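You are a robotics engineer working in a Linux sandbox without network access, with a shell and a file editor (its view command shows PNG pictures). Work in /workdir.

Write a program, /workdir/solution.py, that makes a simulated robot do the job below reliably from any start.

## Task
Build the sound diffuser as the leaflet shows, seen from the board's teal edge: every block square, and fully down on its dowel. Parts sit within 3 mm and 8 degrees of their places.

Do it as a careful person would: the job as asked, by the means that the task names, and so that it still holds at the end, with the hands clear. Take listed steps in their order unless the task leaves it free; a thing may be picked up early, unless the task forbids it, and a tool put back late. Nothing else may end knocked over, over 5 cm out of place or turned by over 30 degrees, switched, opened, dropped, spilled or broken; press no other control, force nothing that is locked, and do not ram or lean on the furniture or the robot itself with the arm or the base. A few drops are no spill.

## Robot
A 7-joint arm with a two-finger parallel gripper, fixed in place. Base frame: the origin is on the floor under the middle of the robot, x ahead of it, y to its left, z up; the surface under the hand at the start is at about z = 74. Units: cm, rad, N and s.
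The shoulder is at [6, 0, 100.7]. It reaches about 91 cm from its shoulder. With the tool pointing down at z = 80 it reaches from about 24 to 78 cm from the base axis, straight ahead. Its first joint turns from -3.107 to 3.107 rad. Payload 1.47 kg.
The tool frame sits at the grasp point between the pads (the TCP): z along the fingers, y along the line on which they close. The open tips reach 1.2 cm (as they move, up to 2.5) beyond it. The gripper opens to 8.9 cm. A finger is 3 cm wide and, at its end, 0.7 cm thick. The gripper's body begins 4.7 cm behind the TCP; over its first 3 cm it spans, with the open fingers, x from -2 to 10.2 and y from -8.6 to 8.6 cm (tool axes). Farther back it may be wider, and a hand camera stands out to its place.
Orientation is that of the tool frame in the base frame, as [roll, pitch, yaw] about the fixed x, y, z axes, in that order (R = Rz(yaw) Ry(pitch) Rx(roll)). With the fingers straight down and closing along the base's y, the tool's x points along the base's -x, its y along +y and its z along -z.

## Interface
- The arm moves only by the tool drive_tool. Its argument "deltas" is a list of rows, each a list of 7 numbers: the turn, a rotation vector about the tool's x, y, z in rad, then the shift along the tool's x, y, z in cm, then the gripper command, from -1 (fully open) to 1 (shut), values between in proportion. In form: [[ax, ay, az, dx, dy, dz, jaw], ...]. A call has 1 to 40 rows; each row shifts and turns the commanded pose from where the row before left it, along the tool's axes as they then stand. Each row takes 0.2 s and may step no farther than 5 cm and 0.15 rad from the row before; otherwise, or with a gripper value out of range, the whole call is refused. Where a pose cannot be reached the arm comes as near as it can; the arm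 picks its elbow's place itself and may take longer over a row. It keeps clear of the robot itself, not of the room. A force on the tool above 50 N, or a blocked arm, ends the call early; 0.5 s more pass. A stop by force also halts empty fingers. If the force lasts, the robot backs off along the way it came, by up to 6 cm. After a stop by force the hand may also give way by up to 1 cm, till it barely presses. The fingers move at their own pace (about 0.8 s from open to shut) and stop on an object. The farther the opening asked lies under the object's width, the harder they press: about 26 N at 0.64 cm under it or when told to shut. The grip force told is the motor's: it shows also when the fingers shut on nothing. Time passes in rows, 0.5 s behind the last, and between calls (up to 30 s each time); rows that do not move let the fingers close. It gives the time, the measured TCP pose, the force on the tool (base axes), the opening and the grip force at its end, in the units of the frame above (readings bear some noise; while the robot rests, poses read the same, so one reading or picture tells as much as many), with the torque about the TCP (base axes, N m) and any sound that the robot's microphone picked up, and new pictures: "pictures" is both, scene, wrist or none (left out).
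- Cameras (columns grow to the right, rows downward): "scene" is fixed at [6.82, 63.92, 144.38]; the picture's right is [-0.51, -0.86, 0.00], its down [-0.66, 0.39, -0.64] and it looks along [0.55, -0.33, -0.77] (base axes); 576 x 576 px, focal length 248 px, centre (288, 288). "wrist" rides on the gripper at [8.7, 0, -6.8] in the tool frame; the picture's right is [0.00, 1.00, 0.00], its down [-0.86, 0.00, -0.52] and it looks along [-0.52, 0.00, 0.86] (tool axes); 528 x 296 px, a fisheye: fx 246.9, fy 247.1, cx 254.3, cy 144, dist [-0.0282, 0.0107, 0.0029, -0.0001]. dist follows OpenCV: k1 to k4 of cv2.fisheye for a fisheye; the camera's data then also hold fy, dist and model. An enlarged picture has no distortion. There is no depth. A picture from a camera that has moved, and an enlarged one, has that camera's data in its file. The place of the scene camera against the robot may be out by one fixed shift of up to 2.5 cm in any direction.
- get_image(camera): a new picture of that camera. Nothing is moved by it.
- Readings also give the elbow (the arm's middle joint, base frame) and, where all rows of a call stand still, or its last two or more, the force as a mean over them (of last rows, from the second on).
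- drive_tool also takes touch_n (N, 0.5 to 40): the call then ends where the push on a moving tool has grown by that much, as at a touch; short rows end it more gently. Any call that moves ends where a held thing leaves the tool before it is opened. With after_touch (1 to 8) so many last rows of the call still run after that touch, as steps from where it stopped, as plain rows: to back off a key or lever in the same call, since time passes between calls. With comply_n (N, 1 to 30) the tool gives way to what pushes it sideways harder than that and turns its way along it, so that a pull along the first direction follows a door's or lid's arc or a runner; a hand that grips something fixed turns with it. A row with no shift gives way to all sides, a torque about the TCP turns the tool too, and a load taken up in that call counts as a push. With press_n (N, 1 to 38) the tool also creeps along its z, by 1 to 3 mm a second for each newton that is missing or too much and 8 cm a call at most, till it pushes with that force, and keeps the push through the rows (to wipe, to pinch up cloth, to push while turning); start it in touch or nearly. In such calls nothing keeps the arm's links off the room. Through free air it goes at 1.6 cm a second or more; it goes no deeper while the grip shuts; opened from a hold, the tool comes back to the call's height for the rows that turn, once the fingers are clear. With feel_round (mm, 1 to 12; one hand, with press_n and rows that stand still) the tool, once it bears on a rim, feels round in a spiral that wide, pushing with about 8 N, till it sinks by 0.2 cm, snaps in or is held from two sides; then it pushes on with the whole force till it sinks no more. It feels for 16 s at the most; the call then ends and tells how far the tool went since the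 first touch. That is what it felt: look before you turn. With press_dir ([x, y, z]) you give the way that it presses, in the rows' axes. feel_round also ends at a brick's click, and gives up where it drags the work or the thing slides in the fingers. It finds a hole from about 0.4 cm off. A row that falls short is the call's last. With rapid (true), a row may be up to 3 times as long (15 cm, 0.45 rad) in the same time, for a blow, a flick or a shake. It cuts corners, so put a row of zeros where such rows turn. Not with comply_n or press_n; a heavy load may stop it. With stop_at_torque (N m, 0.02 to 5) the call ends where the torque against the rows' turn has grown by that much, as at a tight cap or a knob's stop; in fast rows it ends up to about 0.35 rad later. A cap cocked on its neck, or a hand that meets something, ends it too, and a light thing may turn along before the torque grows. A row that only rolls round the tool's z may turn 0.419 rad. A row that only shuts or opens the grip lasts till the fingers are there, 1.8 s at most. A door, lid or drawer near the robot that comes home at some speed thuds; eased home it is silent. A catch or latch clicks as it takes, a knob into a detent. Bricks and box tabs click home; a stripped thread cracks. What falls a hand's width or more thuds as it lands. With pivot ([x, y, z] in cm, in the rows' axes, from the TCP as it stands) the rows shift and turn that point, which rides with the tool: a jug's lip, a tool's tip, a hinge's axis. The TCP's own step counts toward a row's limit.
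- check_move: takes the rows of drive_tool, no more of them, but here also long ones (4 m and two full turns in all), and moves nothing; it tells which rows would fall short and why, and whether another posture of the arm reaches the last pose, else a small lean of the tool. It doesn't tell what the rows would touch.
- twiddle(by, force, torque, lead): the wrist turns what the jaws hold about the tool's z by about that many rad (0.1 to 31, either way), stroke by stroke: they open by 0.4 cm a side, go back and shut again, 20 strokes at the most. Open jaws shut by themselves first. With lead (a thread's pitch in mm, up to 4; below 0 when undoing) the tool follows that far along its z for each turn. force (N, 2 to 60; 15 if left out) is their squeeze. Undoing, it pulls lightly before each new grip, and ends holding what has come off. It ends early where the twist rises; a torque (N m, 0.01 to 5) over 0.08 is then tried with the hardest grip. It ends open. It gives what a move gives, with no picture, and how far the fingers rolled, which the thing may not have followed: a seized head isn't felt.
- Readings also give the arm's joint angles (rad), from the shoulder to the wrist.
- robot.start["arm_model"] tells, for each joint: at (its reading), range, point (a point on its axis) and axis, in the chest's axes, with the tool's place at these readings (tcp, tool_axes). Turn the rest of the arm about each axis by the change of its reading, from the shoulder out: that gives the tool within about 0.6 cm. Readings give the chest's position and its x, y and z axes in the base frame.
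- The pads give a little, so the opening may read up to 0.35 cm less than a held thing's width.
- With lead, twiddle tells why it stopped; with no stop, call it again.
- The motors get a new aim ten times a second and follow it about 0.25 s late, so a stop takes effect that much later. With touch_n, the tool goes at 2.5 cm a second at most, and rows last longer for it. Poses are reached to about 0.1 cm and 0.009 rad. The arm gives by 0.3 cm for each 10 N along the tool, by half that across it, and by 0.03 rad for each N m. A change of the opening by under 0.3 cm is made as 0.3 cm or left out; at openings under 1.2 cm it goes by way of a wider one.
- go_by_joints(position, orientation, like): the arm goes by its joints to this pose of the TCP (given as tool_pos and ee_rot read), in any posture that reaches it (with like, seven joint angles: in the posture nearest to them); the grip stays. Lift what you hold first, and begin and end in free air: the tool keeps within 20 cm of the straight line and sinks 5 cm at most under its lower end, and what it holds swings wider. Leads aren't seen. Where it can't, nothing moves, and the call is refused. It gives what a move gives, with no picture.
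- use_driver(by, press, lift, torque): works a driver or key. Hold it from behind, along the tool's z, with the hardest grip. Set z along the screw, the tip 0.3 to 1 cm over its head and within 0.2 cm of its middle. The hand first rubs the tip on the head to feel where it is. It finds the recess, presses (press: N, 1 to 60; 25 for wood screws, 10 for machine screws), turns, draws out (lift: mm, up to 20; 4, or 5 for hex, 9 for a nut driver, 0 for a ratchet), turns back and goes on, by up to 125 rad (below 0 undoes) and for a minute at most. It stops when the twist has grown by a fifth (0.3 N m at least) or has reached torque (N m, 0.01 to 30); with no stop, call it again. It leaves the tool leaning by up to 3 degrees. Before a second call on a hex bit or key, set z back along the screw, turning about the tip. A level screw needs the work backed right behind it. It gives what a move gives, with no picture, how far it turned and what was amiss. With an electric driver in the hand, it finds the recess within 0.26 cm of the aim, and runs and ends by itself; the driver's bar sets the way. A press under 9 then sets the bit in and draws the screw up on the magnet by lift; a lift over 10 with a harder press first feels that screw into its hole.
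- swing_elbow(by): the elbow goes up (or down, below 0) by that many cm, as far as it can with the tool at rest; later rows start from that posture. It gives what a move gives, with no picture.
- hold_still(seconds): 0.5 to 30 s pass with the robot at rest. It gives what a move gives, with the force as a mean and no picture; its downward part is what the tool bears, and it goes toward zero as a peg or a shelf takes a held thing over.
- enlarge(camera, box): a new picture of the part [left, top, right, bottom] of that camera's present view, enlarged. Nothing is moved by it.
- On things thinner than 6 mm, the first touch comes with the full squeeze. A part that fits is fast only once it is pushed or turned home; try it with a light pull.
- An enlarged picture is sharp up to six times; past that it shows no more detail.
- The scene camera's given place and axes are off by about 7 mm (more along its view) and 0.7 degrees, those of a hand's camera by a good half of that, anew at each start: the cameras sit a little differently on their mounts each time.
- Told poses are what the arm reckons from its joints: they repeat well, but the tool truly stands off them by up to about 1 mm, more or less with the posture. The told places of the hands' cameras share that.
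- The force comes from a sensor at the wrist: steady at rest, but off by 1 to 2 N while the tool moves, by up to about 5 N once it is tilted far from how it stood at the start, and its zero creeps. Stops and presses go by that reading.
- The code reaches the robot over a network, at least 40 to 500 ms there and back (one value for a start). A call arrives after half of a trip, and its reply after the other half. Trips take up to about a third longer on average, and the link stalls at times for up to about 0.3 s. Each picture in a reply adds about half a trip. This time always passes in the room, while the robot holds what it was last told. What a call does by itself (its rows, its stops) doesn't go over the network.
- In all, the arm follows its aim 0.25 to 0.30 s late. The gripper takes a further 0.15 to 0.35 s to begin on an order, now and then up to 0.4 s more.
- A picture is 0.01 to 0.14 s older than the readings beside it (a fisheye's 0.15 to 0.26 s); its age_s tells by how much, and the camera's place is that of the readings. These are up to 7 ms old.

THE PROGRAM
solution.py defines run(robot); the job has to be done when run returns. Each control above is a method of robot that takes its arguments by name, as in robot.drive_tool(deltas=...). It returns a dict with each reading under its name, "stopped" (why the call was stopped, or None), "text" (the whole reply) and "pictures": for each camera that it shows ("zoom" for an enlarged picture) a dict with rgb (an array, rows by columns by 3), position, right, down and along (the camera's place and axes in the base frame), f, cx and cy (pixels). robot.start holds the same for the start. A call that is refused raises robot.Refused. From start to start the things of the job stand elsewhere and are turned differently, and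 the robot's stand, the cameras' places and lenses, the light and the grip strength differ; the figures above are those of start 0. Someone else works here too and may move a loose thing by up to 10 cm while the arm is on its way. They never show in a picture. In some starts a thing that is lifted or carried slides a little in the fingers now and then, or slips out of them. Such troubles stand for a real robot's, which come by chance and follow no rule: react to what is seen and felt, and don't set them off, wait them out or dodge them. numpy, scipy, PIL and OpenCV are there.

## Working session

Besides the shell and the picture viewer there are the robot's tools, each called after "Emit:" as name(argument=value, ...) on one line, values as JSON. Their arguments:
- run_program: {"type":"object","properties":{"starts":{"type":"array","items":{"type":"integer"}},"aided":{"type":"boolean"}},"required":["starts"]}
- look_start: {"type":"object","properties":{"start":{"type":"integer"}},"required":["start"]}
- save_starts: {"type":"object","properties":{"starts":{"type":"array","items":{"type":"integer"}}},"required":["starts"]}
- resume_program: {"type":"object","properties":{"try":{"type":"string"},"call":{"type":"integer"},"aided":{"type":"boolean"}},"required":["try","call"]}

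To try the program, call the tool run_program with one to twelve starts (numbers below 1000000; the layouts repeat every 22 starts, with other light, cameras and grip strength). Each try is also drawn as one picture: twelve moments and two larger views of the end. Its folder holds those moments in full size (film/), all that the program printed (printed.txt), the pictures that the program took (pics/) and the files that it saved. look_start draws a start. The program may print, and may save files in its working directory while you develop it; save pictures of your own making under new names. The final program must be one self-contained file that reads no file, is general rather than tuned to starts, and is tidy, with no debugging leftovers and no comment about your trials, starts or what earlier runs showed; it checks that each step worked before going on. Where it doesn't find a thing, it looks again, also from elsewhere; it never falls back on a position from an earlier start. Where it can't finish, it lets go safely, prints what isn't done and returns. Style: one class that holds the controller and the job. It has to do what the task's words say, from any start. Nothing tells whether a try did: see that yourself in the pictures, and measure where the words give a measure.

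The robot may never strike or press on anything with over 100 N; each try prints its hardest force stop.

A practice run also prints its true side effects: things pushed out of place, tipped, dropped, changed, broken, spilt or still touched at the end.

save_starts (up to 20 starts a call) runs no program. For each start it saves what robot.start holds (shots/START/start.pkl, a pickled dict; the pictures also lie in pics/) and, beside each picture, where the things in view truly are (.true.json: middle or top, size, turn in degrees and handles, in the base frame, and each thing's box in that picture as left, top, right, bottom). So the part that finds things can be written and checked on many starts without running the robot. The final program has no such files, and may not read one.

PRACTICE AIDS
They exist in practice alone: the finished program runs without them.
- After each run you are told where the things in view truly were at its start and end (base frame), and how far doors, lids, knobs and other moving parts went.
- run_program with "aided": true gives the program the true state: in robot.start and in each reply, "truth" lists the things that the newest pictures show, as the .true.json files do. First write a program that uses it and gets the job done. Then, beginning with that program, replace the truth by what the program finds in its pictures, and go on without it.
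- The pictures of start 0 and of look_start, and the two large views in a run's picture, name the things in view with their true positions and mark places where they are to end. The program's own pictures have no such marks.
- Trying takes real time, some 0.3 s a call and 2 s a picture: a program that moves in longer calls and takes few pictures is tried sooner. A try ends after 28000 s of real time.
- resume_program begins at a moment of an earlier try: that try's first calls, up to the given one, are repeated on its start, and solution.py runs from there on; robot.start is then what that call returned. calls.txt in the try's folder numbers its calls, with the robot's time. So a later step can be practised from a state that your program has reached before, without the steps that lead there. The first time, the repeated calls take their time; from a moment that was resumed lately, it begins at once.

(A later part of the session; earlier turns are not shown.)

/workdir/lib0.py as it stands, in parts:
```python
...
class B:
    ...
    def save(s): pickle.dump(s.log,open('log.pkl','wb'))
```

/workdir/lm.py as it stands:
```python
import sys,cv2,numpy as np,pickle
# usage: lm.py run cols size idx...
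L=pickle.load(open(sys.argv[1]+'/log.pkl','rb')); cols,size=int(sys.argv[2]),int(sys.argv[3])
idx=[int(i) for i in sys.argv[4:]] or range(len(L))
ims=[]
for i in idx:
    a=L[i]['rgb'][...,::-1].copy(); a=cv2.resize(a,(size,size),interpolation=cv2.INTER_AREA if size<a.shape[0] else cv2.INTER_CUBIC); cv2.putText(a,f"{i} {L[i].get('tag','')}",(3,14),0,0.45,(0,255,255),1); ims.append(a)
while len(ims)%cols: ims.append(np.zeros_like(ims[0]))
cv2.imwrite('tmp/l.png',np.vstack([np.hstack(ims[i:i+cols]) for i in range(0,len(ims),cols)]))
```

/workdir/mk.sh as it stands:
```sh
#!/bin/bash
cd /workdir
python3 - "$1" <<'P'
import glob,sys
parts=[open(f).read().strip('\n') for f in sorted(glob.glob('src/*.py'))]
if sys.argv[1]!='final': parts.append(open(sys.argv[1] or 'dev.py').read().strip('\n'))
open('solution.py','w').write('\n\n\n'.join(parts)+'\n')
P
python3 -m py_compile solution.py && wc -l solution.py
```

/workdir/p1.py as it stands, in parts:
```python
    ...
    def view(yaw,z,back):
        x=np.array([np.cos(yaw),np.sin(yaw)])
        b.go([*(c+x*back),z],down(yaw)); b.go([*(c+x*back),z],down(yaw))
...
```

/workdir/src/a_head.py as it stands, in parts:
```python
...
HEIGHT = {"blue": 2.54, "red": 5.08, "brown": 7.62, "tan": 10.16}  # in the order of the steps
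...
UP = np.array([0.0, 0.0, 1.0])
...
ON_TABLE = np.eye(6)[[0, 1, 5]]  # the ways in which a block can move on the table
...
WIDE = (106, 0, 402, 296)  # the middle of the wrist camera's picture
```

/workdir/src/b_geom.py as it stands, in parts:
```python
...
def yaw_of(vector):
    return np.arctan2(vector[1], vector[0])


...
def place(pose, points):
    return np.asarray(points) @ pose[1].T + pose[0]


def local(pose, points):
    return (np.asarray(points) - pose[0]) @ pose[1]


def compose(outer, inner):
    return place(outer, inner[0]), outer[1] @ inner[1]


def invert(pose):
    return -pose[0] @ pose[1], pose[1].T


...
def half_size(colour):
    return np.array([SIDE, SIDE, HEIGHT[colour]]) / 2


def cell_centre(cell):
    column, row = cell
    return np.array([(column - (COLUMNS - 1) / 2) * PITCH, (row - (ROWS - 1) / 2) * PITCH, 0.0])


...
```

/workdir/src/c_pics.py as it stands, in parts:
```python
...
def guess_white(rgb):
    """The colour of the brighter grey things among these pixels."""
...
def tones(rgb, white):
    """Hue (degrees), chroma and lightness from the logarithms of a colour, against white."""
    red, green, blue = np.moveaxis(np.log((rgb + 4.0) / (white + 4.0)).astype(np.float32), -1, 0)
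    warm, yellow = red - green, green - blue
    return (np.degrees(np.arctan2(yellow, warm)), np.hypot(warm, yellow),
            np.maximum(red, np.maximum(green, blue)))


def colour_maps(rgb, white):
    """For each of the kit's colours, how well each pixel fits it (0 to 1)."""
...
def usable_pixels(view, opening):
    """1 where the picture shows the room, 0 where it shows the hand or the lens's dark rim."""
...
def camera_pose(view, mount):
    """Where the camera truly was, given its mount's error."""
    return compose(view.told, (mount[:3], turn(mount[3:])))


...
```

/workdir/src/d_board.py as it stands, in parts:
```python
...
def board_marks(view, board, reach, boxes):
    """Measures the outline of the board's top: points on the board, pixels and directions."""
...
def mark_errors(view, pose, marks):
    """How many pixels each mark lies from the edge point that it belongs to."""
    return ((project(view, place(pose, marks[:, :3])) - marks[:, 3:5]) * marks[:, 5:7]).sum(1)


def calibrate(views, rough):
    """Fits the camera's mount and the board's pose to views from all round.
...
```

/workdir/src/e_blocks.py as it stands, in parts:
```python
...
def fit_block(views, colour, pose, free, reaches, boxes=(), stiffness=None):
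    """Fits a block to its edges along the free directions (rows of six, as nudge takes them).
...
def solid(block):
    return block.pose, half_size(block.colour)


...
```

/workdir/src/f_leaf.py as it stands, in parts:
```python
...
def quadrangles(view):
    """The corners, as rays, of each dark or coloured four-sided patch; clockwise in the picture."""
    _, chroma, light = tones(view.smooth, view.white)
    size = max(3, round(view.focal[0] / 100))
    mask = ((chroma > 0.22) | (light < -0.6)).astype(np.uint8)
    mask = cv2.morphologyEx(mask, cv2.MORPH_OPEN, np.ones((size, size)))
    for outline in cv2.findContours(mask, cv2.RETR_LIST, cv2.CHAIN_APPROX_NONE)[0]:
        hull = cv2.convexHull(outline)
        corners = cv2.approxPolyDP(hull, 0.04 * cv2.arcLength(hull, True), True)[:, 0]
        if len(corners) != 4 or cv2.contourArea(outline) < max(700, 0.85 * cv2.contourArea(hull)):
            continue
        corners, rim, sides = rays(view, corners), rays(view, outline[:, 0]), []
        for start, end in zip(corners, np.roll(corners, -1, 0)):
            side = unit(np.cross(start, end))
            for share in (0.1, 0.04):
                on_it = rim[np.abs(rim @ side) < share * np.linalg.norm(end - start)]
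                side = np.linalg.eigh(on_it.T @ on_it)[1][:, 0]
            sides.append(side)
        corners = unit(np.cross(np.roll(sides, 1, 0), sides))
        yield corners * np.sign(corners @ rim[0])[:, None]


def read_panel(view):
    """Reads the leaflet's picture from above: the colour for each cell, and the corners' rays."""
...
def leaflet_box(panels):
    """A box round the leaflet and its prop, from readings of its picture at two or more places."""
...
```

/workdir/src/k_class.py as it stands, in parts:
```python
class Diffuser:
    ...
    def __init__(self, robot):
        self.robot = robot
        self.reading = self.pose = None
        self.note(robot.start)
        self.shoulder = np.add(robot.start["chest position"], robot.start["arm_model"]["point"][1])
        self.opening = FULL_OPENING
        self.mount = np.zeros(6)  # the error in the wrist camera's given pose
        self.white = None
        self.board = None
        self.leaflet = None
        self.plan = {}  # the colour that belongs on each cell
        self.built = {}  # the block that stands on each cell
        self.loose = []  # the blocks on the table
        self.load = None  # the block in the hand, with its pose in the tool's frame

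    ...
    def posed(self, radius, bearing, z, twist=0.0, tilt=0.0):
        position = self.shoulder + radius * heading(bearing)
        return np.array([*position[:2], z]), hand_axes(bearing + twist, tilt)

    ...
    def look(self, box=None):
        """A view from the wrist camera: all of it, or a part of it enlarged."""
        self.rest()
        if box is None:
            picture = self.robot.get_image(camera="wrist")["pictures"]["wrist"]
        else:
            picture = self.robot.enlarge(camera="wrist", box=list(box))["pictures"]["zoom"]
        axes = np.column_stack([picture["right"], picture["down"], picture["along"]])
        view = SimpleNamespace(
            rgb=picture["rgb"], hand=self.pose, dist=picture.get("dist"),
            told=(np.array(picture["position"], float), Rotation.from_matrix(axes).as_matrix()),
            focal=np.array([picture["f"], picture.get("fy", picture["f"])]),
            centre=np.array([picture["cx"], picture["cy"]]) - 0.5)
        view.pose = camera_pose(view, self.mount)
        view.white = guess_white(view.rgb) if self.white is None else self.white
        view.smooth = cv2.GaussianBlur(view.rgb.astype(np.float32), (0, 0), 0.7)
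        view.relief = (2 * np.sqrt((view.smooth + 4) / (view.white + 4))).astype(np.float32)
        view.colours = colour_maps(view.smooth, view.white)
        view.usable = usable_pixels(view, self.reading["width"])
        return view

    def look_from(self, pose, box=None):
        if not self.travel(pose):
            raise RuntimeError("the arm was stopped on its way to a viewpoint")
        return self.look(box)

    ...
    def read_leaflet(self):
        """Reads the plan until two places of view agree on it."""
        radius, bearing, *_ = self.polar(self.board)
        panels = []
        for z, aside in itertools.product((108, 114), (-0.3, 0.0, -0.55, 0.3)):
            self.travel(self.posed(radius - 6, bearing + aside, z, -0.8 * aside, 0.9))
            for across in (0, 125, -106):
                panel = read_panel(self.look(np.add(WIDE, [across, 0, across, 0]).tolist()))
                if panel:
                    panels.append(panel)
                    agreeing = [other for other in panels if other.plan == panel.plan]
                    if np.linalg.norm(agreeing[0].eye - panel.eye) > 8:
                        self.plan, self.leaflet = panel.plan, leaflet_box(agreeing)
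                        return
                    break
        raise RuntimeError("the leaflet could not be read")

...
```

View /workdir/tmp/l.png

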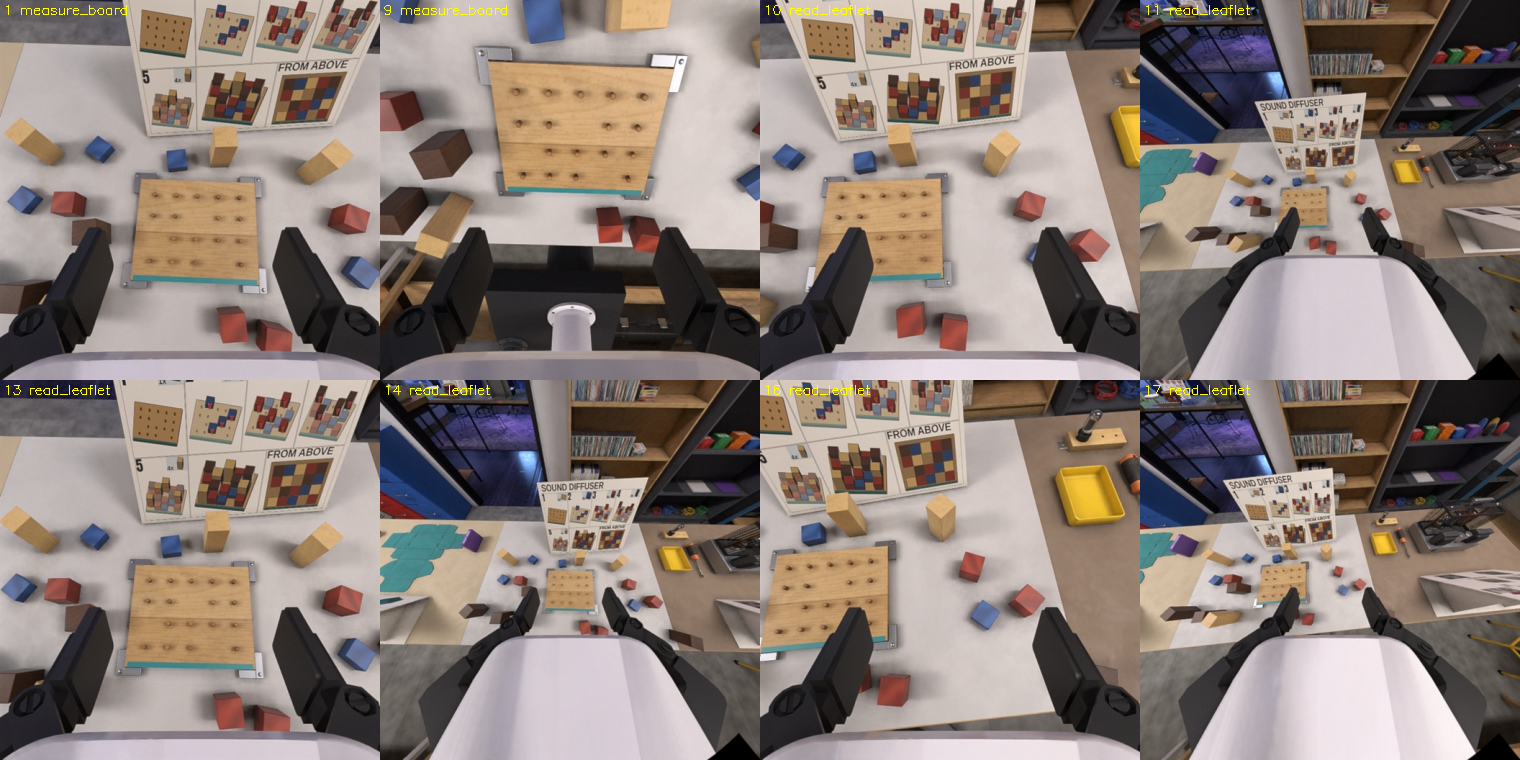

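```bash
cd /workdir && cat > tl2.py <<'E'
import pickle,time,json,sys,glob
for f in sorted(glob.glob('/workdir/src/*.py')): exec(open(f).read())
from PIL import Image
np.set_printoptions(suppress=True,linewidth=200,precision=2)
def mk(d):
    v=SimpleNamespace(**d); v.pose=camera_pose(v,v.mount); v.smooth=cv2.GaussianBlur(v.rgb.astype('f'),(0,0),.7)
    v.white=v.white0; v.colours=colour_maps(v.smooth,v.white); v.usable=usable_pixels(v,v.opening)
    v.relief=(2*np.sqrt((v.smooth+4)/(v.white+4))).astype('f')
    return v
def raw(run): return pickle.load(open(glob.glob(f'/workdir/runs/{run}*')[0]+'/log.pkl','rb'))
def load(run,tags=None): return [mk(d) for d in raw(run) if tags is None or d['tag'] in tags]
def calls(run): return pickle.load(open(glob.glob(f'/workdir/runs/{run}*')[0]+'/calls.pkl','rb'))
E
python3 - <<'E'
from tl2 import *
V=load('008')
for v in V[:10]: print(np.round(compose(invert(v.hand),v.told)[0],3),end=' ')
v=V[10]; print(v.white,v.focal,v.centre,V[11].focal,V[11].centre)
_,chroma,light=tones(v.smooth,v.white)
m=((chroma>.22)|(light<-.6)).astype(np.uint8); m2=cv2.morphologyEx(m,cv2.MORPH_OPEN,np.ones((3,3)))
print(len(list(quadrangles(v))))
Image.fromarray(np.hstack([v.rgb,np.dstack([m*255,m2*255,m2*255]),np.dstack([np.uint8(np.clip(chroma*500,0,255))]*3)])).save('tmp/l.png')
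E
```

```text
[ 8.63 -0.03 -6.5 ] [ 8.56 -0.04 -6.48] [ 8.61 -0.06 -6.55] [ 8.48  0.09 -6.57] [ 8.54  0.08 -6.54] [ 8.57  0.09 -6.54] [ 8.6  -0.06 -6.58] [ 8.47 -0.06 -6.55] [ 8.45 -0.01 -6.58] [ 8.61 -0.03 -6.55] [197. 186. 181.] [318.4 318.4] [264.1 253.6] [123.1 123.1] [263.3 263.3]
6
```

View /workdir/tmp/l.png

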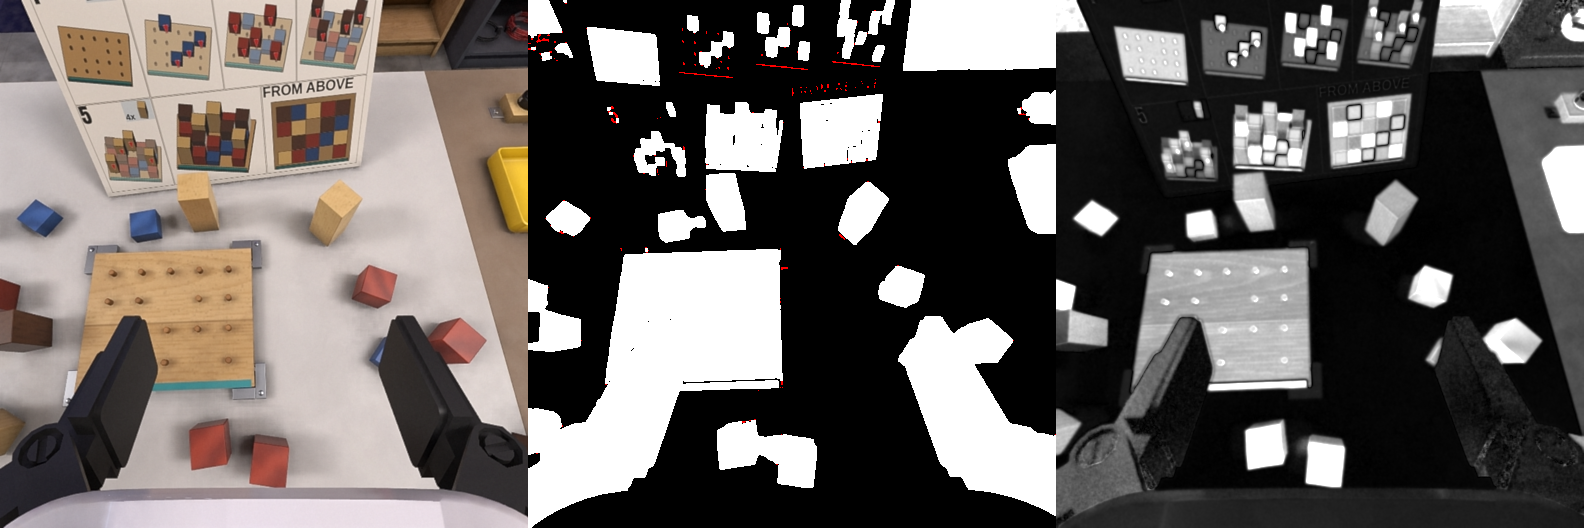

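```bash
cd /workdir && python3 - <<'E'
s=open('src/f_leaf.py').read()
a=s.index('    _, chroma, light = tones'); b=s.index('    for outline in')
s=s[:a]+'''    light = np.log(view.smooth + 4).mean(2)
    paper = cv2.morphologyEx(light, cv2.MORPH_CLOSE, np.ones((151, 151)))
    mask = cv2.morphologyEx(np.uint8(light < paper - 0.28), cv2.MORPH_OPEN, np.ones((4, 4)))
'''+s[b:]
s=s.replace('each dark or coloured four-sided patch','each dark four-sided patch')
open('src/f_leaf.py','w').write(s)
E
python3 - <<'E'
from tl2 import *
P=[['brown','blue','tan','red','brown'],['red','tan',None,'brown','blue'],[None,'brown','red','blue','tan'],['tan','red','blue',None,'red']]
TRUE={(c,3-r):P[r][c] for r in range(4) for c in range(5) if P[r][c]}
f=lambda r:'-' if r is None else '%s%.2f'%('ok' if r.plan==TRUE else 'BAD',r.uneven)
V=load('008'); print([f(read_panel(v)) for v in V[1:2]+V[10::3]])
for s in (1,6,10,14,16,20):
    L=[d for d in pickle.load(open(f'runs/007_start{s}/log.pkl','rb')) if d['tag']=='leafz']; w=guess_white(L[1]['rgb'])
    print(s,[f(read_panel(mk(dict(d,mount=np.zeros(6),white0=w)))) for d in L])
W=V[:10]+V[10::3]
A=np.vstack([np.hstack([v.hand[1],np.eye(3)]) for v in W]); y=np.concatenate([v.told[0]-v.hand[0] for v in W])
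x=np.linalg.lstsq(A,y,rcond=None)[0]; print(np.round(x,3)); print(np.round((y-A@x).reshape(-1,3).T*10,1))
C=V[2:10]; b=V[10].board
m,B,e=calibrate(C,b); print(m*10,B[0],e)
for v in C: v.told=compose(v.hand,(x[:3],compose(invert(C[0].hand),C[0].told)[1])) if v is not C[0] else (place(v.hand,x[:3]),v.told[1])
m,B,e=calibrate(C,b); print(m*10,B[0],e)
E
```

```text
['ok0.03', 'ok0.02', 'ok0.03', 'ok0.02', '-', 'ok0.03', 'ok0.04', 'ok0.03', 'ok0.05']
1 ['-', '-', 'ok0.03']
6 ['ok0.04', 'ok0.03', 'ok0.04']
10 ['-', '-', 'ok0.02']
14 ['-', 'ok0.05', 'ok0.04']
16 ['ok0.04', 'ok0.03', 'ok0.03']
20 ['ok0.08', 'ok0.06', 'ok0.07']
[ 8.53  0.   -6.57  0.08  0.05 -0.01]
[[ 0.3  0.1  0.   0.1  0.   0.1 -0.1 -0.2 -0.1  0.1 -0.2  0.  -0.  -0.1  0.1 -0.1 -0.2  0.1]
 [ 0.3 -0.1  0.1 -0.1 -0.2 -0.1  0.1  0.1 -0.1 -0.2  0.2 -0.  -0.3  0.  -0.2  0.4  0.2  0. ]
 [ 0.1 -0.3  0.2  0.1 -0.1 -0.2  0.1 -0.1  0.1 -0.1  0.   0.   0.3  0.3  0.  -0.1  0.  -0.2]]
[ -1.82  -1.12 -12.44  -0.03   0.01   0.01] [56.1   1.05 75.51] 0.14243939396989114
[ -1.47  -1.44 -11.79  -0.03   0.    -0.01] [56.04  0.98 75.46] 0.1499350376836526
```

```bash
cd /workdir && python3 - <<'E'
s=open('src/k_class.py').read()
a=s.index('        for z, aside in itertools.product((108, 114)'); b=s.index('        raise RuntimeError("the leaflet could not')
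s=s[:a]+'''        for (z, twist), aside in itertools.product(((108, 0.0), (112, -0.4), (112, 0.4), (104, 0.0)),
                                                   (-0.3, -0.55, 0.0, 0.3)):
            pose = self.posed(radius - 6, bearing + aside, z, twist - 0.7 * aside, 0.9)
            panel = read_panel(self.look_from(pose, WIDE))
            if panel:
                panels.append(panel)
                agreeing = [other for other in panels if other.plan == panel.plan]
                if np.linalg.norm(agreeing[0].eye - panel.eye) > 8:
                    self.plan, self.leaflet = panel.plan, leaflet_box(agreeing)
                    return
'''+s[b:]
s=s.replace('''told=(np.array(picture["position"], float), Rotation''','''told=(place(self.pose, self.camera), Rotation''')
s=s.replace('''        self.mount = np.zeros(6)  #''','''        self.camera = local(self.pose, robot.start["pictures"]["wrist"]["position"])
        self.mount = np.zeros(6)  #''')
open('src/k_class.py','w').write(s)
E
./mk.sh
```

```text
1083 solution.py
```

Emit:
run_program(starts=[3])

```text
start 3: the program ran to its end; ended at 853 s after 432 calls; force stops 0; side effects: none; picture: runs/009_start3/film.png
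truly, at the start (base frame, cm): medium diffuser block middle [54.1, 19.6, 77.8], turned -81.0 degrees; short diffuser block middle [71.8, 22.0, 75.3], turned -34.0 degrees; tall diffuser block middle [70.8, 32.9, 79.1], turned 56.0 degrees; low diffuser block middle [40.5, -5.3, 76.5], turned -174.0 degrees; medium diffuser block middle [45.9, 41.8, 77.8], turned 148.0 degrees; low diffuser block middle [38.5, -12.1, 76.5], turned 171.0 degrees; tall diffuser block middle [68.7, -22.5, 79.1], turned -49.0 degrees; medium diffuser block middle [37.3, -44.5, 77.8], turned 73.0 degrees; short diffuser block middle [49.3, -29.1, 75.3], turned 139.0 degrees; medium diffuser block middle [43.7, 29.3, 77.8], turned 90.0 degrees; low diffuser block middle [51.0, -37.0, 76.5], turned 132.0 degrees; short diffuser block middle [69.9, 5.5, 75.3], turned 9.0 degrees; tall diffuser block middle [71.2, -3.5, 79.1], turned 4.0 degrees; tall diffuser block middle [42.3, 21.6, 79.1], turned 152.0 degrees; low diffuser block middle [59.4, 25.6, 76.5], turned 2.0 degrees; short diffuser block middle [60.2, 35.2, 75.3], turned 58.0 degrees
truly, at the end (base frame, cm): medium diffuser block middle [62.2, 9.2, 79.3], turned -88.0 degrees; short diffuser block middle [58.0, -7.4, 76.8], turned 180.0 degrees; tall diffuser block middle [49.7, 9.2, 80.6], turned -1.0 degrees; low diffuser block middle [49.7, -7.4, 78.0], turned 180.0 degrees; medium diffuser block middle [62.2, -7.4, 79.3], turned 90.0 degrees; low diffuser block middle [49.7, 5.1, 78.0], turned -90.0 degrees; tall diffuser block middle [58.0, 5.1, 80.6], turned 0.0 degrees; medium diffuser block middle [58.0, -3.2, 79.3], turned 90.0 degrees; short diffuser block middle [62.2, 5.1, 76.8], turned 180.0 degrees; medium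 diffuser block middle [53.8, 5.1, 79.3], turned 0.0 degrees; low diffuser block middle [58.0, 9.2, 78.0], turned 180.0 degrees; short diffuser block middle [49.7, 0.9, 76.8], turned -90.0 degrees; tall diffuser block middle [62.1, 0.9, 80.6], turned 1.0 degrees; tall diffuser block middle [53.9, -7.4, 80.6], turned 90.0 degrees; low diffuser block middle [53.9, 0.9, 78.0], turned -90.0 degrees; short diffuser block middle [53.9, -3.2, 76.8], turned 0.0 degrees
built 17 calls 432 pics 72 t 852.9 cpu 7
```

```bash
cd /workdir && cut -c1-190 runs/009_start3/trace.txt
```

```text
31 t51 measure_board True [ -1.93  -2.36 -12.49  -0.05  -0.     0.01] [56.03  1.   75.51] [ -0.08   0.07 -90.02]
37 t58 read_leaflet () None
61 t93 survey 17 []
68 t112 pick True blue [ 49.29 -29.04  75.27] [52.17 -0.59 76.93 -0.12  0.  ] 6.2 w 4.0
71 t116 measure_load True [-0.07  0.    0.34] -1.8
76 t128 stop {'touch_n': 10} foot [-4.23  6.38  1.09] F [0.0, 0.1, -0.3] [-0.01, -0.01, 0.0] stopped in row 7: the force on the tool changed by as much as was aske
77 t134 stop {'press_n': 12, 'feel_round': 4} foot [-4.12  6.17 -0.01] F [-0.6, -0.3, 0.6] [0.04, -0.06, 0.01] time: 134.4
tool_pos: [62.28, 5.11, 78.37]
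ee_rot: [-3.138, 0.016, -0.002]
contact_force: [-0.6, -0.3, 0.6]
mean force: [-3.02, -0.23, 7.37]
torque: [0.04, -0.06, 0.01]
width: 4.0
gripper_force: 27.3

81 t140 set_on ((1, 3),) True
88 t157 pick True blue [71.86 21.96 75.27] [69.45  0.32 76.93  0.66  0.  ] 6.2 w 4.0
91 t163 measure_load True [-0.1   0.    0.36] 0.7
96 t175 stop {'touch_n': 10} foot [8.33 2.15 1.02] F [-0.4, 0.4, -0.1] [0.02, -0.07, 0.0] stopped in row 8: the force on the tool changed by as much as was aske
97 t179 stop {'press_n': 12, 'feel_round': 4} foot [8.33 1.91 0.01] F [-0.4, 0.9, 0.9] [-0.01, -0.07, 0.01] time: 179.1
tool_pos: [57.95, -7.46, 78.4]
ee_rot: [3.138, 0.003, -1.566]
contact_force: [-0.4, 0.9, 0.9]
mean force: [-1.82, 2.01, 6.51]
torque: [-0.01, -0.07, 0.01]
width: 4.0
gripper_force: 28.0
jo
101 t185 set_on ((4, 2),) True
108 t204 pick True blue [60.22 35.18 75.27] [64.72  0.58 76.93  0.46  0.  ] 6.2 w 4.0
111 t208 measure_load True [0.01 0.   0.35] 0.4
116 t220 stop {'touch_n': 10} foot [ 4.25 -2.07  1.14] F [-0.3, -0.1, 0.0] [0.01, -0.03, 0.0] stopped in row 7: the force on the tool changed by as much as was aske
117 t223 stop {'press_n': 12, 'feel_round': 4} foot [ 4.23 -2.2  -0.02] F [-0.4, -0.3, 0.4] [0.03, -0.03, 0.0] time: 223.3
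tool_pos: [53.83, -3.24, 78.38]
ee_rot: [-3.137, -0.002, 0.003]
contact_force: [-0.4, -0.3, 0.4]
mean force: [-2.5, 0.01, 6.54]
torque: [0.03, -0.03, 0.0]
width: 4.0
gripper_force: 28.4
jo
121 t229 set_on ((3, 1),) True
128 t246 pick True blue [69.9   5.46 75.27] [64.17  0.09 76.93  1.66  0.  ] 6.2 w 4.0
131 t251 measure_load True [-0.09  0.    0.27] -1.0
138 t266 stop {'touch_n': 10} foot [ 0.   -6.26  0.12] F [0.0, -0.5, 0.5] [0.03, -0.06, 0.01] stopped in row 11: the force on the tool changed by as much as was ask
142 t272 set_on ((2, 0),) True
149 t287 pick True red [ 58.6  -27.57  76.54] [59.45 -0.48 79.47  0.06  0.  ] 6.2 w 4.0
152 t291 measure_load True [-0.2  0.   0.4] -1.2
157 t303 stop {'touch_n': 10} foot [4.24 6.22 1.03] F [-1.3, -0.2, 0.0] [0.0, -0.02, 0.0] stopped in row 8: the force on the tool changed by as much as was aske
158 t306 stop {'press_n': 12, 'feel_round': 4} foot [ 4.21  6.19 -0.02] F [-0.5, -0.1, 0.4] [-0.02, -0.03, 0.0] time: 306.0
tool_pos: [62.42, -3.2, 80.95]
ee_rot: [3.138, 0.009, 0.002]
contact_force: [-0.5, -0.1, 0.4]
mean force: [-2.8, -0.12, 5.92]
torque: [-0.02, -0.03, 0.0]
width: 4.0
gripper_force: 27.8
joi
162 t311 set_on ((3, 3),) True
169 t328 pick True red [ 50.94 -36.96  76.54] [58.24 -0.69 79.47 -0.14  0.  ] 6.2 w 4.0
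172 t333 measure_load True [-0.08  0.    0.42] -1.0
177 t345 stop {'touch_n': 10} foot [-8.31  2.09  0.99] F [-0.6, -1.3, 1.1] [-0.07, -0.01, 0.0] stopped in row 8: the force on the tool changed by as much as was aske
178 t350 stop {'press_n': 12, 'feel_round': 4} foot [-8.23  2.1  -0.03] F [-0.7, 0.3, 0.5] [-0.05, -0.05, 0.0] time: 350.5
tool_pos: [58.17, 9.19, 80.98]
ee_rot: [-3.135, 0.0, -0.002]
contact_force: [-0.7, 0.3, 0.5]
mean force: [-2.86, -1.34, 6.57]
torque: [-0.05, -0.05, 0.0]
width: 4.0
gripper_force: 27.3
joi
182 t356 set_on ((0, 2),) True
189 t372 pick True red [59.49 25.53 76.54] [59.26  0.45 79.47  1.14  0.  ] 6.2 w 4.0
192 t377 measure_load True [-0.09  0.    0.37] 0.7
197 t390 stop {'touch_n': 10} foot [ 0.05 -2.05  0.04] F [-0.9, 0.0, 0.8] [0.0, -0.06, 0.02] stopped in row 12: the force on the tool changed by as much as was ask
201 t395 set_on ((2, 1),) True
208 t412 pick True red [ 38.5  -12.09  76.54] [34.73 -0.36 79.47 -1.37  0.  ] 6.2 w 4.0
211 t417 measure_load True [-0.05 -0.    0.41] 1.2
218 t432 stop {'touch_n': 10} foot [-4.2  -6.29 -0.  ] F [-0.2, -0.6, 0.6] [-0.03, -0.08, 0.0] stopped in row 12: the force on the tool changed by as much as was ask
222 t438 set_on ((1, 0),) True
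229 t452 pick True red [40.51 -5.31 76.54] [34.94 -0.15 79.47  0.23  0.  ] 6.2 w 4.0
232 t455 measure_load True [-0.13  0.    0.42] -0.9
237 t467 stop {'touch_n': 10} foot [ 8.34 -6.27  0.97] F [-0.2, 0.6, -0.2] [0.03, -0.05, 0.0] stopped in row 7: the force on the tool changed by as much as was aske
238 t471 stop {'press_n': 12, 'feel_round': 4} foot [ 8.36 -6.36 -0.01] F [-1.0, 0.7, 0.2] [-0.02, -0.07, 0.0] time: 470.9
tool_pos: [49.77, -7.36, 81.0]
ee_rot: [3.14, 0.002, -0.002]
contact_force: [-1.0, 0.7, 0.2]
mean force: [-2.07, 1.66, 6.06]
torque: [-0.02, -0.07, 0.0]
width: 4.0
gripper_force: 27.6
join
242 t476 set_on ((4, 0),) True
249 t491 pick True brown [54.11 19.58 77.81] [52.    0.39 82.01 -0.2   0.  ] 6.2 w 4.0
252 t494 measure_load True [-0.01 -0.    0.35] -1.1
257 t506 stop {'touch_n': 10} foot [-8.38  6.32  1.07] F [-0.8, -0.6, -0.4] [-0.12, 0.02, 0.01] stopped in row 8: the force on the tool changed by as much as was aske
258 t509 stop {'press_n': 12, 'feel_round': 4} foot [-8.29  6.21 -0.  ] F [-0.4, -0.1, -0.3] [-0.05, -0.06, 0.0] time: 509.4
tool_pos: [62.23, 9.29, 83.47]
ee_rot: [3.141, 0.005, -0.005]
contact_force: [-0.4, -0.1, -0.3]
mean force: [-2.47, -1.18, 5.56]
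torque: [-0.05, -0.06, 0.0]
width: 4.0
gripper_force: 27.7

262 t515 set_on ((0, 3),) True
269 t530 pick True brown [45.92 41.73 77.81] [57.86  0.81 82.01  0.24  0.  ] 6.2 w 4.0
272 t536 measure_load True [-0.06  0.    0.45] -0.8
279 t550 stop {'touch_n': 10} foot [8.4  6.3  1.03] F [-0.2, 0.5, -0.8] [-0.08, -0.05, 0.02] stopped in row 8: the force on the tool changed by as much as was aske
280 t554 stop {'press_n': 12, 'feel_round': 4} foot [8.33 6.19 0.01] F [-0.6, 0.2, 0.4] [-0.06, -0.05, 0.02] time: 554.5
tool_pos: [62.36, -7.32, 83.57]
ee_rot: [3.14, 0.016, -0.007]
contact_force: [-0.6, 0.2, 0.4]
mean force: [-2.66, 0.54, 5.88]
torque: [-0.06, -0.05, 0.02]
width: 4.0
gripper_force: 27.6
jo
284 t559 set_on ((4, 3),) True
291 t575 pick True brown [ 37.28 -44.44  77.81] [54.43 -0.96 82.01  0.64  0.  ] 6.2 w 4.0
294 t580 measure_load True [-0.11  0.    0.37] -0.8
301 t596 stop {'touch_n': 10} foot [4.18 2.06 0.04] F [-0.6, 0.1, -0.1] [-0.04, -0.01, 0.01] stopped in row 11: the force on the tool changed by as much as was ask
305 t601 set_on ((3, 2),) True
312 t616 pick True brown [43.7  29.28 77.81] [47.76  0.66 82.01  0.93  0.  ] 6.2 w 4.0
315 t621 measure_load True [-0.04  0.    0.37] -1.2
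328 t644 stop {'touch_n': 10} foot [-4.13 -2.1  -0.01] F [0.1, 0.3, 0.4] [-0.04, -0.05, 0.01] stopped in row 11: the force on the tool changed by as much as was ask
332 t649 set_on ((1, 1),) True
339 t662 pick True tan [71.13 -3.48 79.08] [65.32 -0.05 84.55  0.12  0.  ] 6.2 w 4.0
342 t665 measure_load True [ 0.13 -0.    0.23] -0.0
349 t680 stop {'touch_n': 10} foot [0.   6.26 1.02] F [-0.2, 0.3, -1.9] [-0.04, -0.04, 0.01] stopped in row 7: the force on the tool changed by as much as was aske
350 t698 stop {'press_n': 12, 'feel_round': 4} foot [0.17 6.24 0.06] F [3.6, 0.5, 6.0] [-0.2, -0.21, -0.04] time: 698.1
tool_pos: [61.98, 0.89, 85.95]
ee_rot: [3.133, -0.016, 0.01]
contact_force: [3.6, 0.5, 6.0]
mean force: [-1.21, 0.3, 6.09]
torque: [-0.2, -0.21, -0.04]
width: 4.0
gripper_force: 28.3
joint
352 t702 short [-0.3  -0.02 -0.58] [55.7   0.02 89.58 -0.   -0.  ] [0.059, 0.358, -0.047, 1.787, 0.009, 1.0, 0.0]
354 t703 set_on ((2, 3),) True
361 t717 pick True tan [ 68.65 -22.48  79.08] [66.61 -0.34 84.55 -0.53  0.  ] 6.2 w 4.0
364 t721 measure_load True [-0.06  0.    0.35] -0.4
371 t736 stop {'touch_n': 10} foot [-4.17  2.13  1.1 ] F [-0.5, -0.7, -0.2] [-0.07, 0.01, 0.01] stopped in row 7: the force on the tool changed by as much as was aske
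372 t740 stop {'press_n': 12, 'feel_round': 4} foot [-4.08  1.93  0.03] F [-0.4, -0.4, -0.2] [0.03, -0.04, 0.0] time: 739.7
tool_pos: [58.12, 5.08, 86.05]
ee_rot: [3.138, 0.012, -0.002]
contact_force: [-0.4, -0.4, -0.2]
mean force: [-2.07, -1.43, 4.92]
torque: [0.03, -0.04, 0.0]
width: 4.0
gripper_force: 27.6
j
376 t744 set_on ((1, 2),) True
383 t758 pick True tan [42.29 21.58 79.08] [42.28  0.54 84.55  0.54  0.  ] 6.2 w 4.0
386 t762 measure_load True [-0.01  0.    0.32] 0.1
393 t778 stop {'touch_n': 10} foot [ 8.4  -2.15  0.06] F [-0.7, 0.1, 0.1] [0.0, -0.01, 0.0] stopped in row 11: the force on the tool changed by as much as was ask
397 t783 set_on ((4, 1),) True
404 t798 pick True tan [70.75 32.82 79.08] [72.52  0.47 84.75  0.51  0.15] 6.2 w 4.0
407 t808 stop {'touch_n': 5} foot [-28.78   6.99  -1.54] F [-0.2, 0.2, -0.2] [0.02, -0.03, 0.0] stopped in row 11: the force on the tool changed by as much as was ask
409 t811 park () None
416 t824 pick True tan [62.9  29.74 79.08] [64.34  0.48 84.55  0.01  0.  ] 6.2 w 4.0
419 t827 measure_load True [-0.01  0.    0.25] 0.4
426 t842 stop {'touch_n': 10} foot [-8.32 -6.29  1.05] F [-0.5, -0.9, -0.1] [-0.12, 0.03, 0.0] stopped in row 8: the force on the tool changed by as much as was aske
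427 t846 stop {'press_n': 12, 'feel_round': 4} foot [-8.3  -6.17  0.01] F [-0.3, -0.4, 0.5] [-0.07, -0.02, -0.01] time: 845.8
tool_pos: [49.69, 9.24, 85.95]
ee_rot: [-3.133, -0.021, -0.011]
contact_force: [-0.3, -0.4, 0.5]
mean force: [-1.67, -1.86, 5.49]
torque: [-0.07, -0.02, -0.01]
width: 4.0
gripper_force: 27
431 t850 set_on ((0, 0),) True
```

View /workdir/runs/009_start3/film.png

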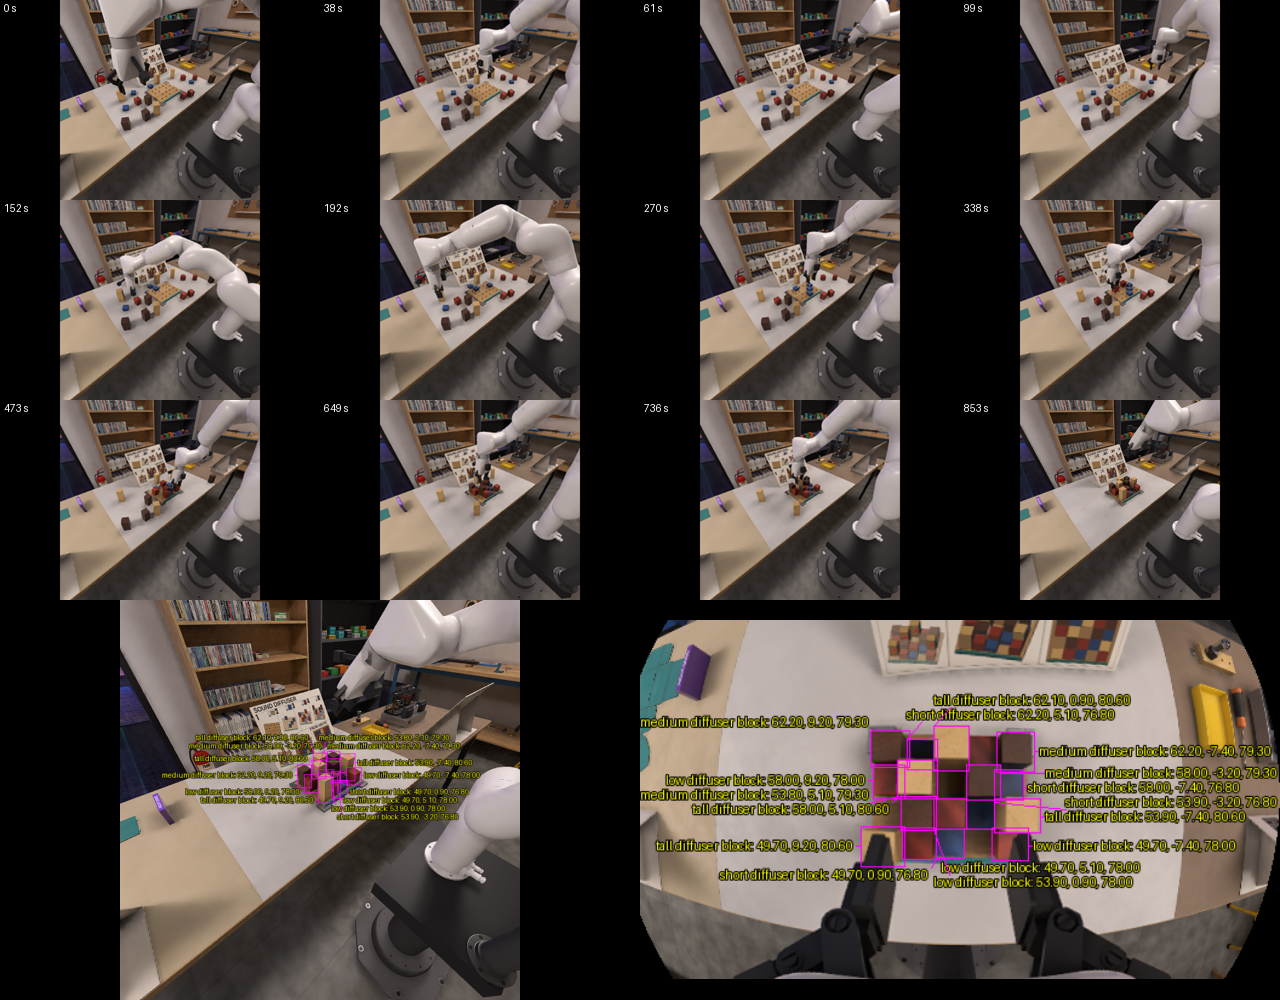

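```bash
cd /workdir; python3 - <<'E'
from tl2 import *
V=load('009',('check_seat',)); B=V[0].board
out=[]
for v in V:
    cell=list(v.built)[-1]; b=v.built[cell]
    boxes=[solid(o) for c,o in v.built.items() if c!=cell]+[solid(o) for o in v.loose]
    p,met=fit_block([v],b.colour,b.pose,ON_TABLE,(.3,.2,.15),boxes)
    p2,met2=fit_block([v],b.colour,b.pose,np.eye(6)[[0,1,2,5]],(.3,.2,.15),boxes)
    k=board_marks(v,B,.2,boxes+[solid(b)]); r=least_squares(lambda x:np.r_[mark_errors(v,compose(B,(np.r_[x,0],np.eye(3))),k),x],[0,0],loss='soft_l1',f_scale=.5).x
    q=local(B,p[0]); g=cell_centre(cell)/4.2*4.15; out.append((q-g)[:2]-r)
    print(cell,b.colour,np.round((q-g)[:2]*10,1),'yaw %.1f'%np.degrees(yaw_of((B[1].T@p[1])[:,0])),'met %.2f'%met,'free z',np.round((local(B,p2[0])-g-[0,0,HEIGHT[b.colour]/2])*10,1),'board',len(k),np.round(r*10,1))
print(np.mean(out,0))
E
python3 lm.py runs/009_start3 4 380 20 21 22 53 54 55 57 58
```

```text
(1, 3) blue [-0.1 -0.2] yaw -0.3 met 0.96 free z [-0.1 -0.4 -0.5] board 91 [ 0.2 -0.2]
(4, 2) blue [ 0.8 -1.5] yaw 0.5 met 1.00 free z [ 0.9 -1.5  0.2] board 76 [ 0.6 -1.1]
(3, 1) blue [ 1.1 -0.8] yaw 0.1 met 1.00 free z [ 1.1 -1.1 -0.8] board 154 [ 1.1 -0.3]
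(2, 0) blue [ 0.  -0.5] yaw -0.6 met 1.00 free z [ 0.1 -0.8 -0.6] board 84 [ 0.5 -0.2]
(3, 3) red [0.3 0.2] yaw 0.0 met 1.00 free z [ 0.3  0.1 -0.1] board 85 [0.5 0. ]
(0, 2) red [1.  0.4] yaw -0.3 met 1.00 free z [ 1.   0.2 -0.6] board 85 [0.6 0.6]
(2, 1) red [0.2 0.4] yaw -0.3 met 1.00 free z [ 0.3  0.2 -0.4] board 129 [0.4 1. ]
(1, 0) red [-0.1 -0.4] yaw -0.6 met 0.98 free z [-0.1 -0.9 -0.9] board 61 [ 0. -0.]
(4, 0) red [ 0.7 -0.5] yaw -0.1 met 1.00 free z [ 0.7 -1.3 -1.8] board 43 [0.5 0. ]
(0, 3) brown [-0.1 -0.6] yaw -0.5 met 0.99 free z [-0.1 -1.  -0.6] board 61 [-0.1 -0.4]
(4, 3) brown [-0.1 -0.4] yaw -0.1 met 1.00 free z [-0.1 -0.1  0.5] board 57 [ 0.3 -0.1]
(3, 2) brown [ 0.3 -0.1] yaw 0.6 met 1.00 free z [ 0.3 -0.4 -0.5] board 44 [0.2 0. ]
(1, 1) brown [ 0.  -0.2] yaw 0.1 met 1.00 free z [ 0.  -0.5 -0.6] board 71 [0.2 0.6]
(2, 3) tan [ 0.9 -1.6] yaw 0.4 met 1.00 free z [ 0.9 -0.8  1.2] board 33 [ 0.9 -1.3]
(1, 2) tan [ 0.6 -1.3] yaw -0.1 met 0.95 free z [ 0.6 -0.7  1. ] board 21 [ 0.7 -1.3]
(4, 1) tan [ 0.6 -1.4] yaw 0.0 met 0.98 free z [ 0.6 -1.5 -0.1] board 68 [ 0.7 -0.8]
(0, 0) tan [ 0.7 -1.7] yaw -0.8 met 0.99 free z [ 0.7 -2.1 -0.6] board 39 [ 0.9 -1.3]
[-0.01 -0.03]
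```

View /workdir/tmp/l.png

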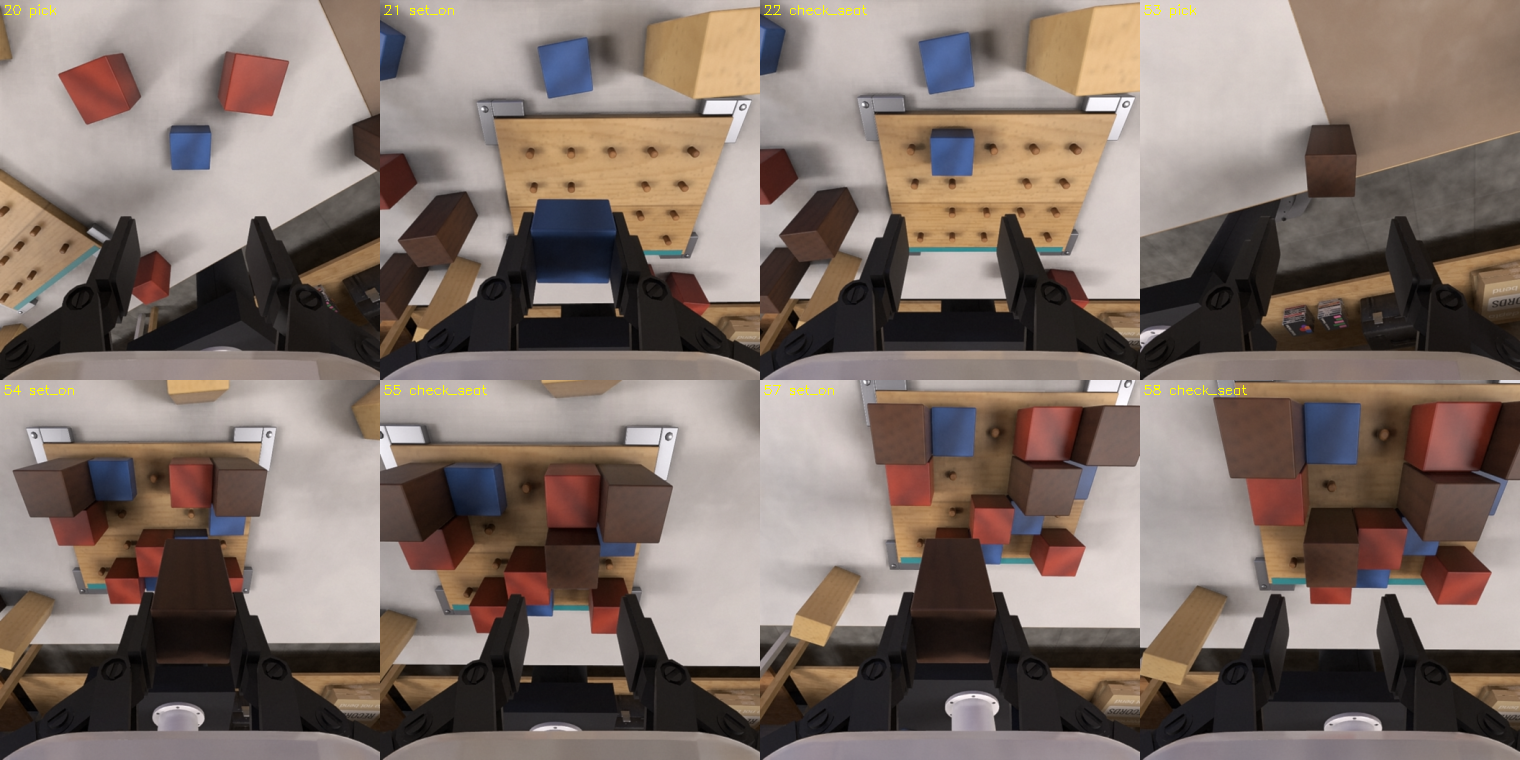

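```bash
cd /workdir && cat > t_load.py <<'E'
from tl2 import *
for run in sys.argv[1:]:
  V=load(run,('set_on','check_seat')); C=calls(run); R=[]
  for u,v in zip(V,V[1:]):
    if not(u.tag=='set_on' and v.tag=='check_seat'): continue
    cell=list(v.built)[-1]; b=v.built[cell]
    boxes=[solid(o) for c,o in v.built.items() if c!=cell]+[solid(o) for o in v.loose]
    p,met=fit_block([v],b.colour,b.pose,ON_TABLE,(.3,.2,.15),boxes)
    c=[c for c in C if u.n<c['n']<v.n and 'tool_pos' in c and c['gripper_force']>10 and c['width']<4.3][-1]
    hand=(np.array(c['tool_pos']),Rotation.from_euler('xyz',c['ee_rot']).as_matrix())
    true=local(hand,p[0]-half_size(b.colour)*UP)
    x,y,z=u.hand[1].T; X,Y,Z,P=[*x,0,0,0],[*y,0,0,0],[*z,0,0,0],[0,0,0,*y]; out=[]
    for free in (None,[X,Z,P],[X,Z],[X],[X,Y,Z]):
        q=compose(u.hand,u.load.pose)
        if free: q,met=fit_block([u],b.colour,q,free,(.6,.3,.15))
        out.append((local(u.hand,place(q,-half_size(b.colour)*UP))-true)*10)
    R.append(np.concatenate(out)); print(b.colour.ljust(5),*[np.round(o,1) for o in out])
  print(np.mean(R,0)); print(np.std(R,0))
E
python3 t_load.py 009
```

```text
blue  [-0.7  0.3  0.5] [-0.3  0.3  0.1] [-1.4  0.3  0.8] [-1.1  0.3  0.5] [-1.4  0.1  0.8]
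blue  [0.2 0.1 0.1] [-0.5  0.1 -0.1] [-0.1  0.1 -0.4] [-0.5  0.1  0.1] [-0.1  0.1 -0.4]
blue  [-0.1 -0.4  0.6] [-0.5 -0.4  0.2] [-0.3 -0.4  0.1] [-0.8 -0.4  0.6] [-0.3 -0.4  0.1]
blue  [-0.7 -0.   0. ] [ 0.2 -0.  -1.2] [-0.6 -0.  -0.6] [-1.2 -0.   0. ] [-0.6  0.1 -0.6]
red   [-0.   0.2 -0.3] [-0.6  0.2  0.2] [-0.8  0.2 -0. ] [-0.5  0.2 -0.3] [-0.8  0.1  0. ]
red   [-0.2 -0.3  0.3] [-0.2 -0.3  0.3] [-0.3 -0.3  0. ] [-0.6 -0.3  0.3] [-0.5 -0.5  0.1]
red   [0.2 0.2 0.3] [-0.2  0.2 -0.4] [-0.2  0.2 -0.2] [-0.5  0.2  0.3] [-0.2  0.3 -0.2]
red   [ 0.1 -0.4  0.2] [-0.3 -0.4  0. ] [-0.1 -0.4  0.2] [-0.1 -0.4  0.2] [-0.1 -0.4  0.2]
red   [-0.6 -0.1  0.1] [-0.9 -0.1  0.1] [-1.1 -0.1 -0. ] [-1.2 -0.1  0.1] [-1.1 -0.  -0. ]
brown [ 0.1  0.2 -0.1] [0.4 0.2 0. ] [ 0.1  0.2 -0.4] [-0.2  0.2 -0.1] [ 0.2  0.2 -0.4]
brown [ 0.5  0.3 -0.4] [-0.   0.3 -0.1] [-0.1  0.3 -0.6] [-0.2  0.3 -0.4] [-0.3  0.5 -0.4]
brown [ 0.2 -0.1 -0.4] [-0.1 -0.1 -0.4] [-0.1 -0.1 -0.8] [-0.3 -0.1 -0.4] [ 0.1  0.1 -0.9]
brown [-0.2  0.1 -0. ] [-0.1  0.1  0.1] [-0.9  0.1 -0. ] [-0.9  0.1 -0. ] [-0.9  0.  -0. ]
tan   [1.3 0.7 0.9] [ 1.7  0.7 -0.6] [ 1.8  0.7 -0.4] [0.9 0.7 0.9] [ 1.9  0.5 -0.6]
tan   [-1.   0.   0.3] [-0.3  0.  -0.3] [-0.1  0.  -1. ] [-0.8  0.   0.3] [ 0.1 -0.2 -1.2]
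tan   [ 0.5  0.3 -0.1] [ 0.5  0.3 -0.6] [ 0.5  0.3 -0.6] [-0.   0.3 -0.1] [ 0.5  0.1 -0.7]
tan   [ 2.1 -0.7  0.9] [ 2.2 -0.7 -0.1] [ 2.2 -0.7  0.3] [ 1.9 -0.7  0.9] [ 1.8 -0.2  0.7]
[ 0.09  0.03  0.17  0.05  0.03 -0.17 -0.09  0.03 -0.21 -0.36  0.03  0.17 -0.09  0.02 -0.21]
[0.72 0.34 0.39 0.77 0.34 0.37 0.88 0.34 0.44 0.75 0.34 0.39 0.86 0.28 0.51]
```

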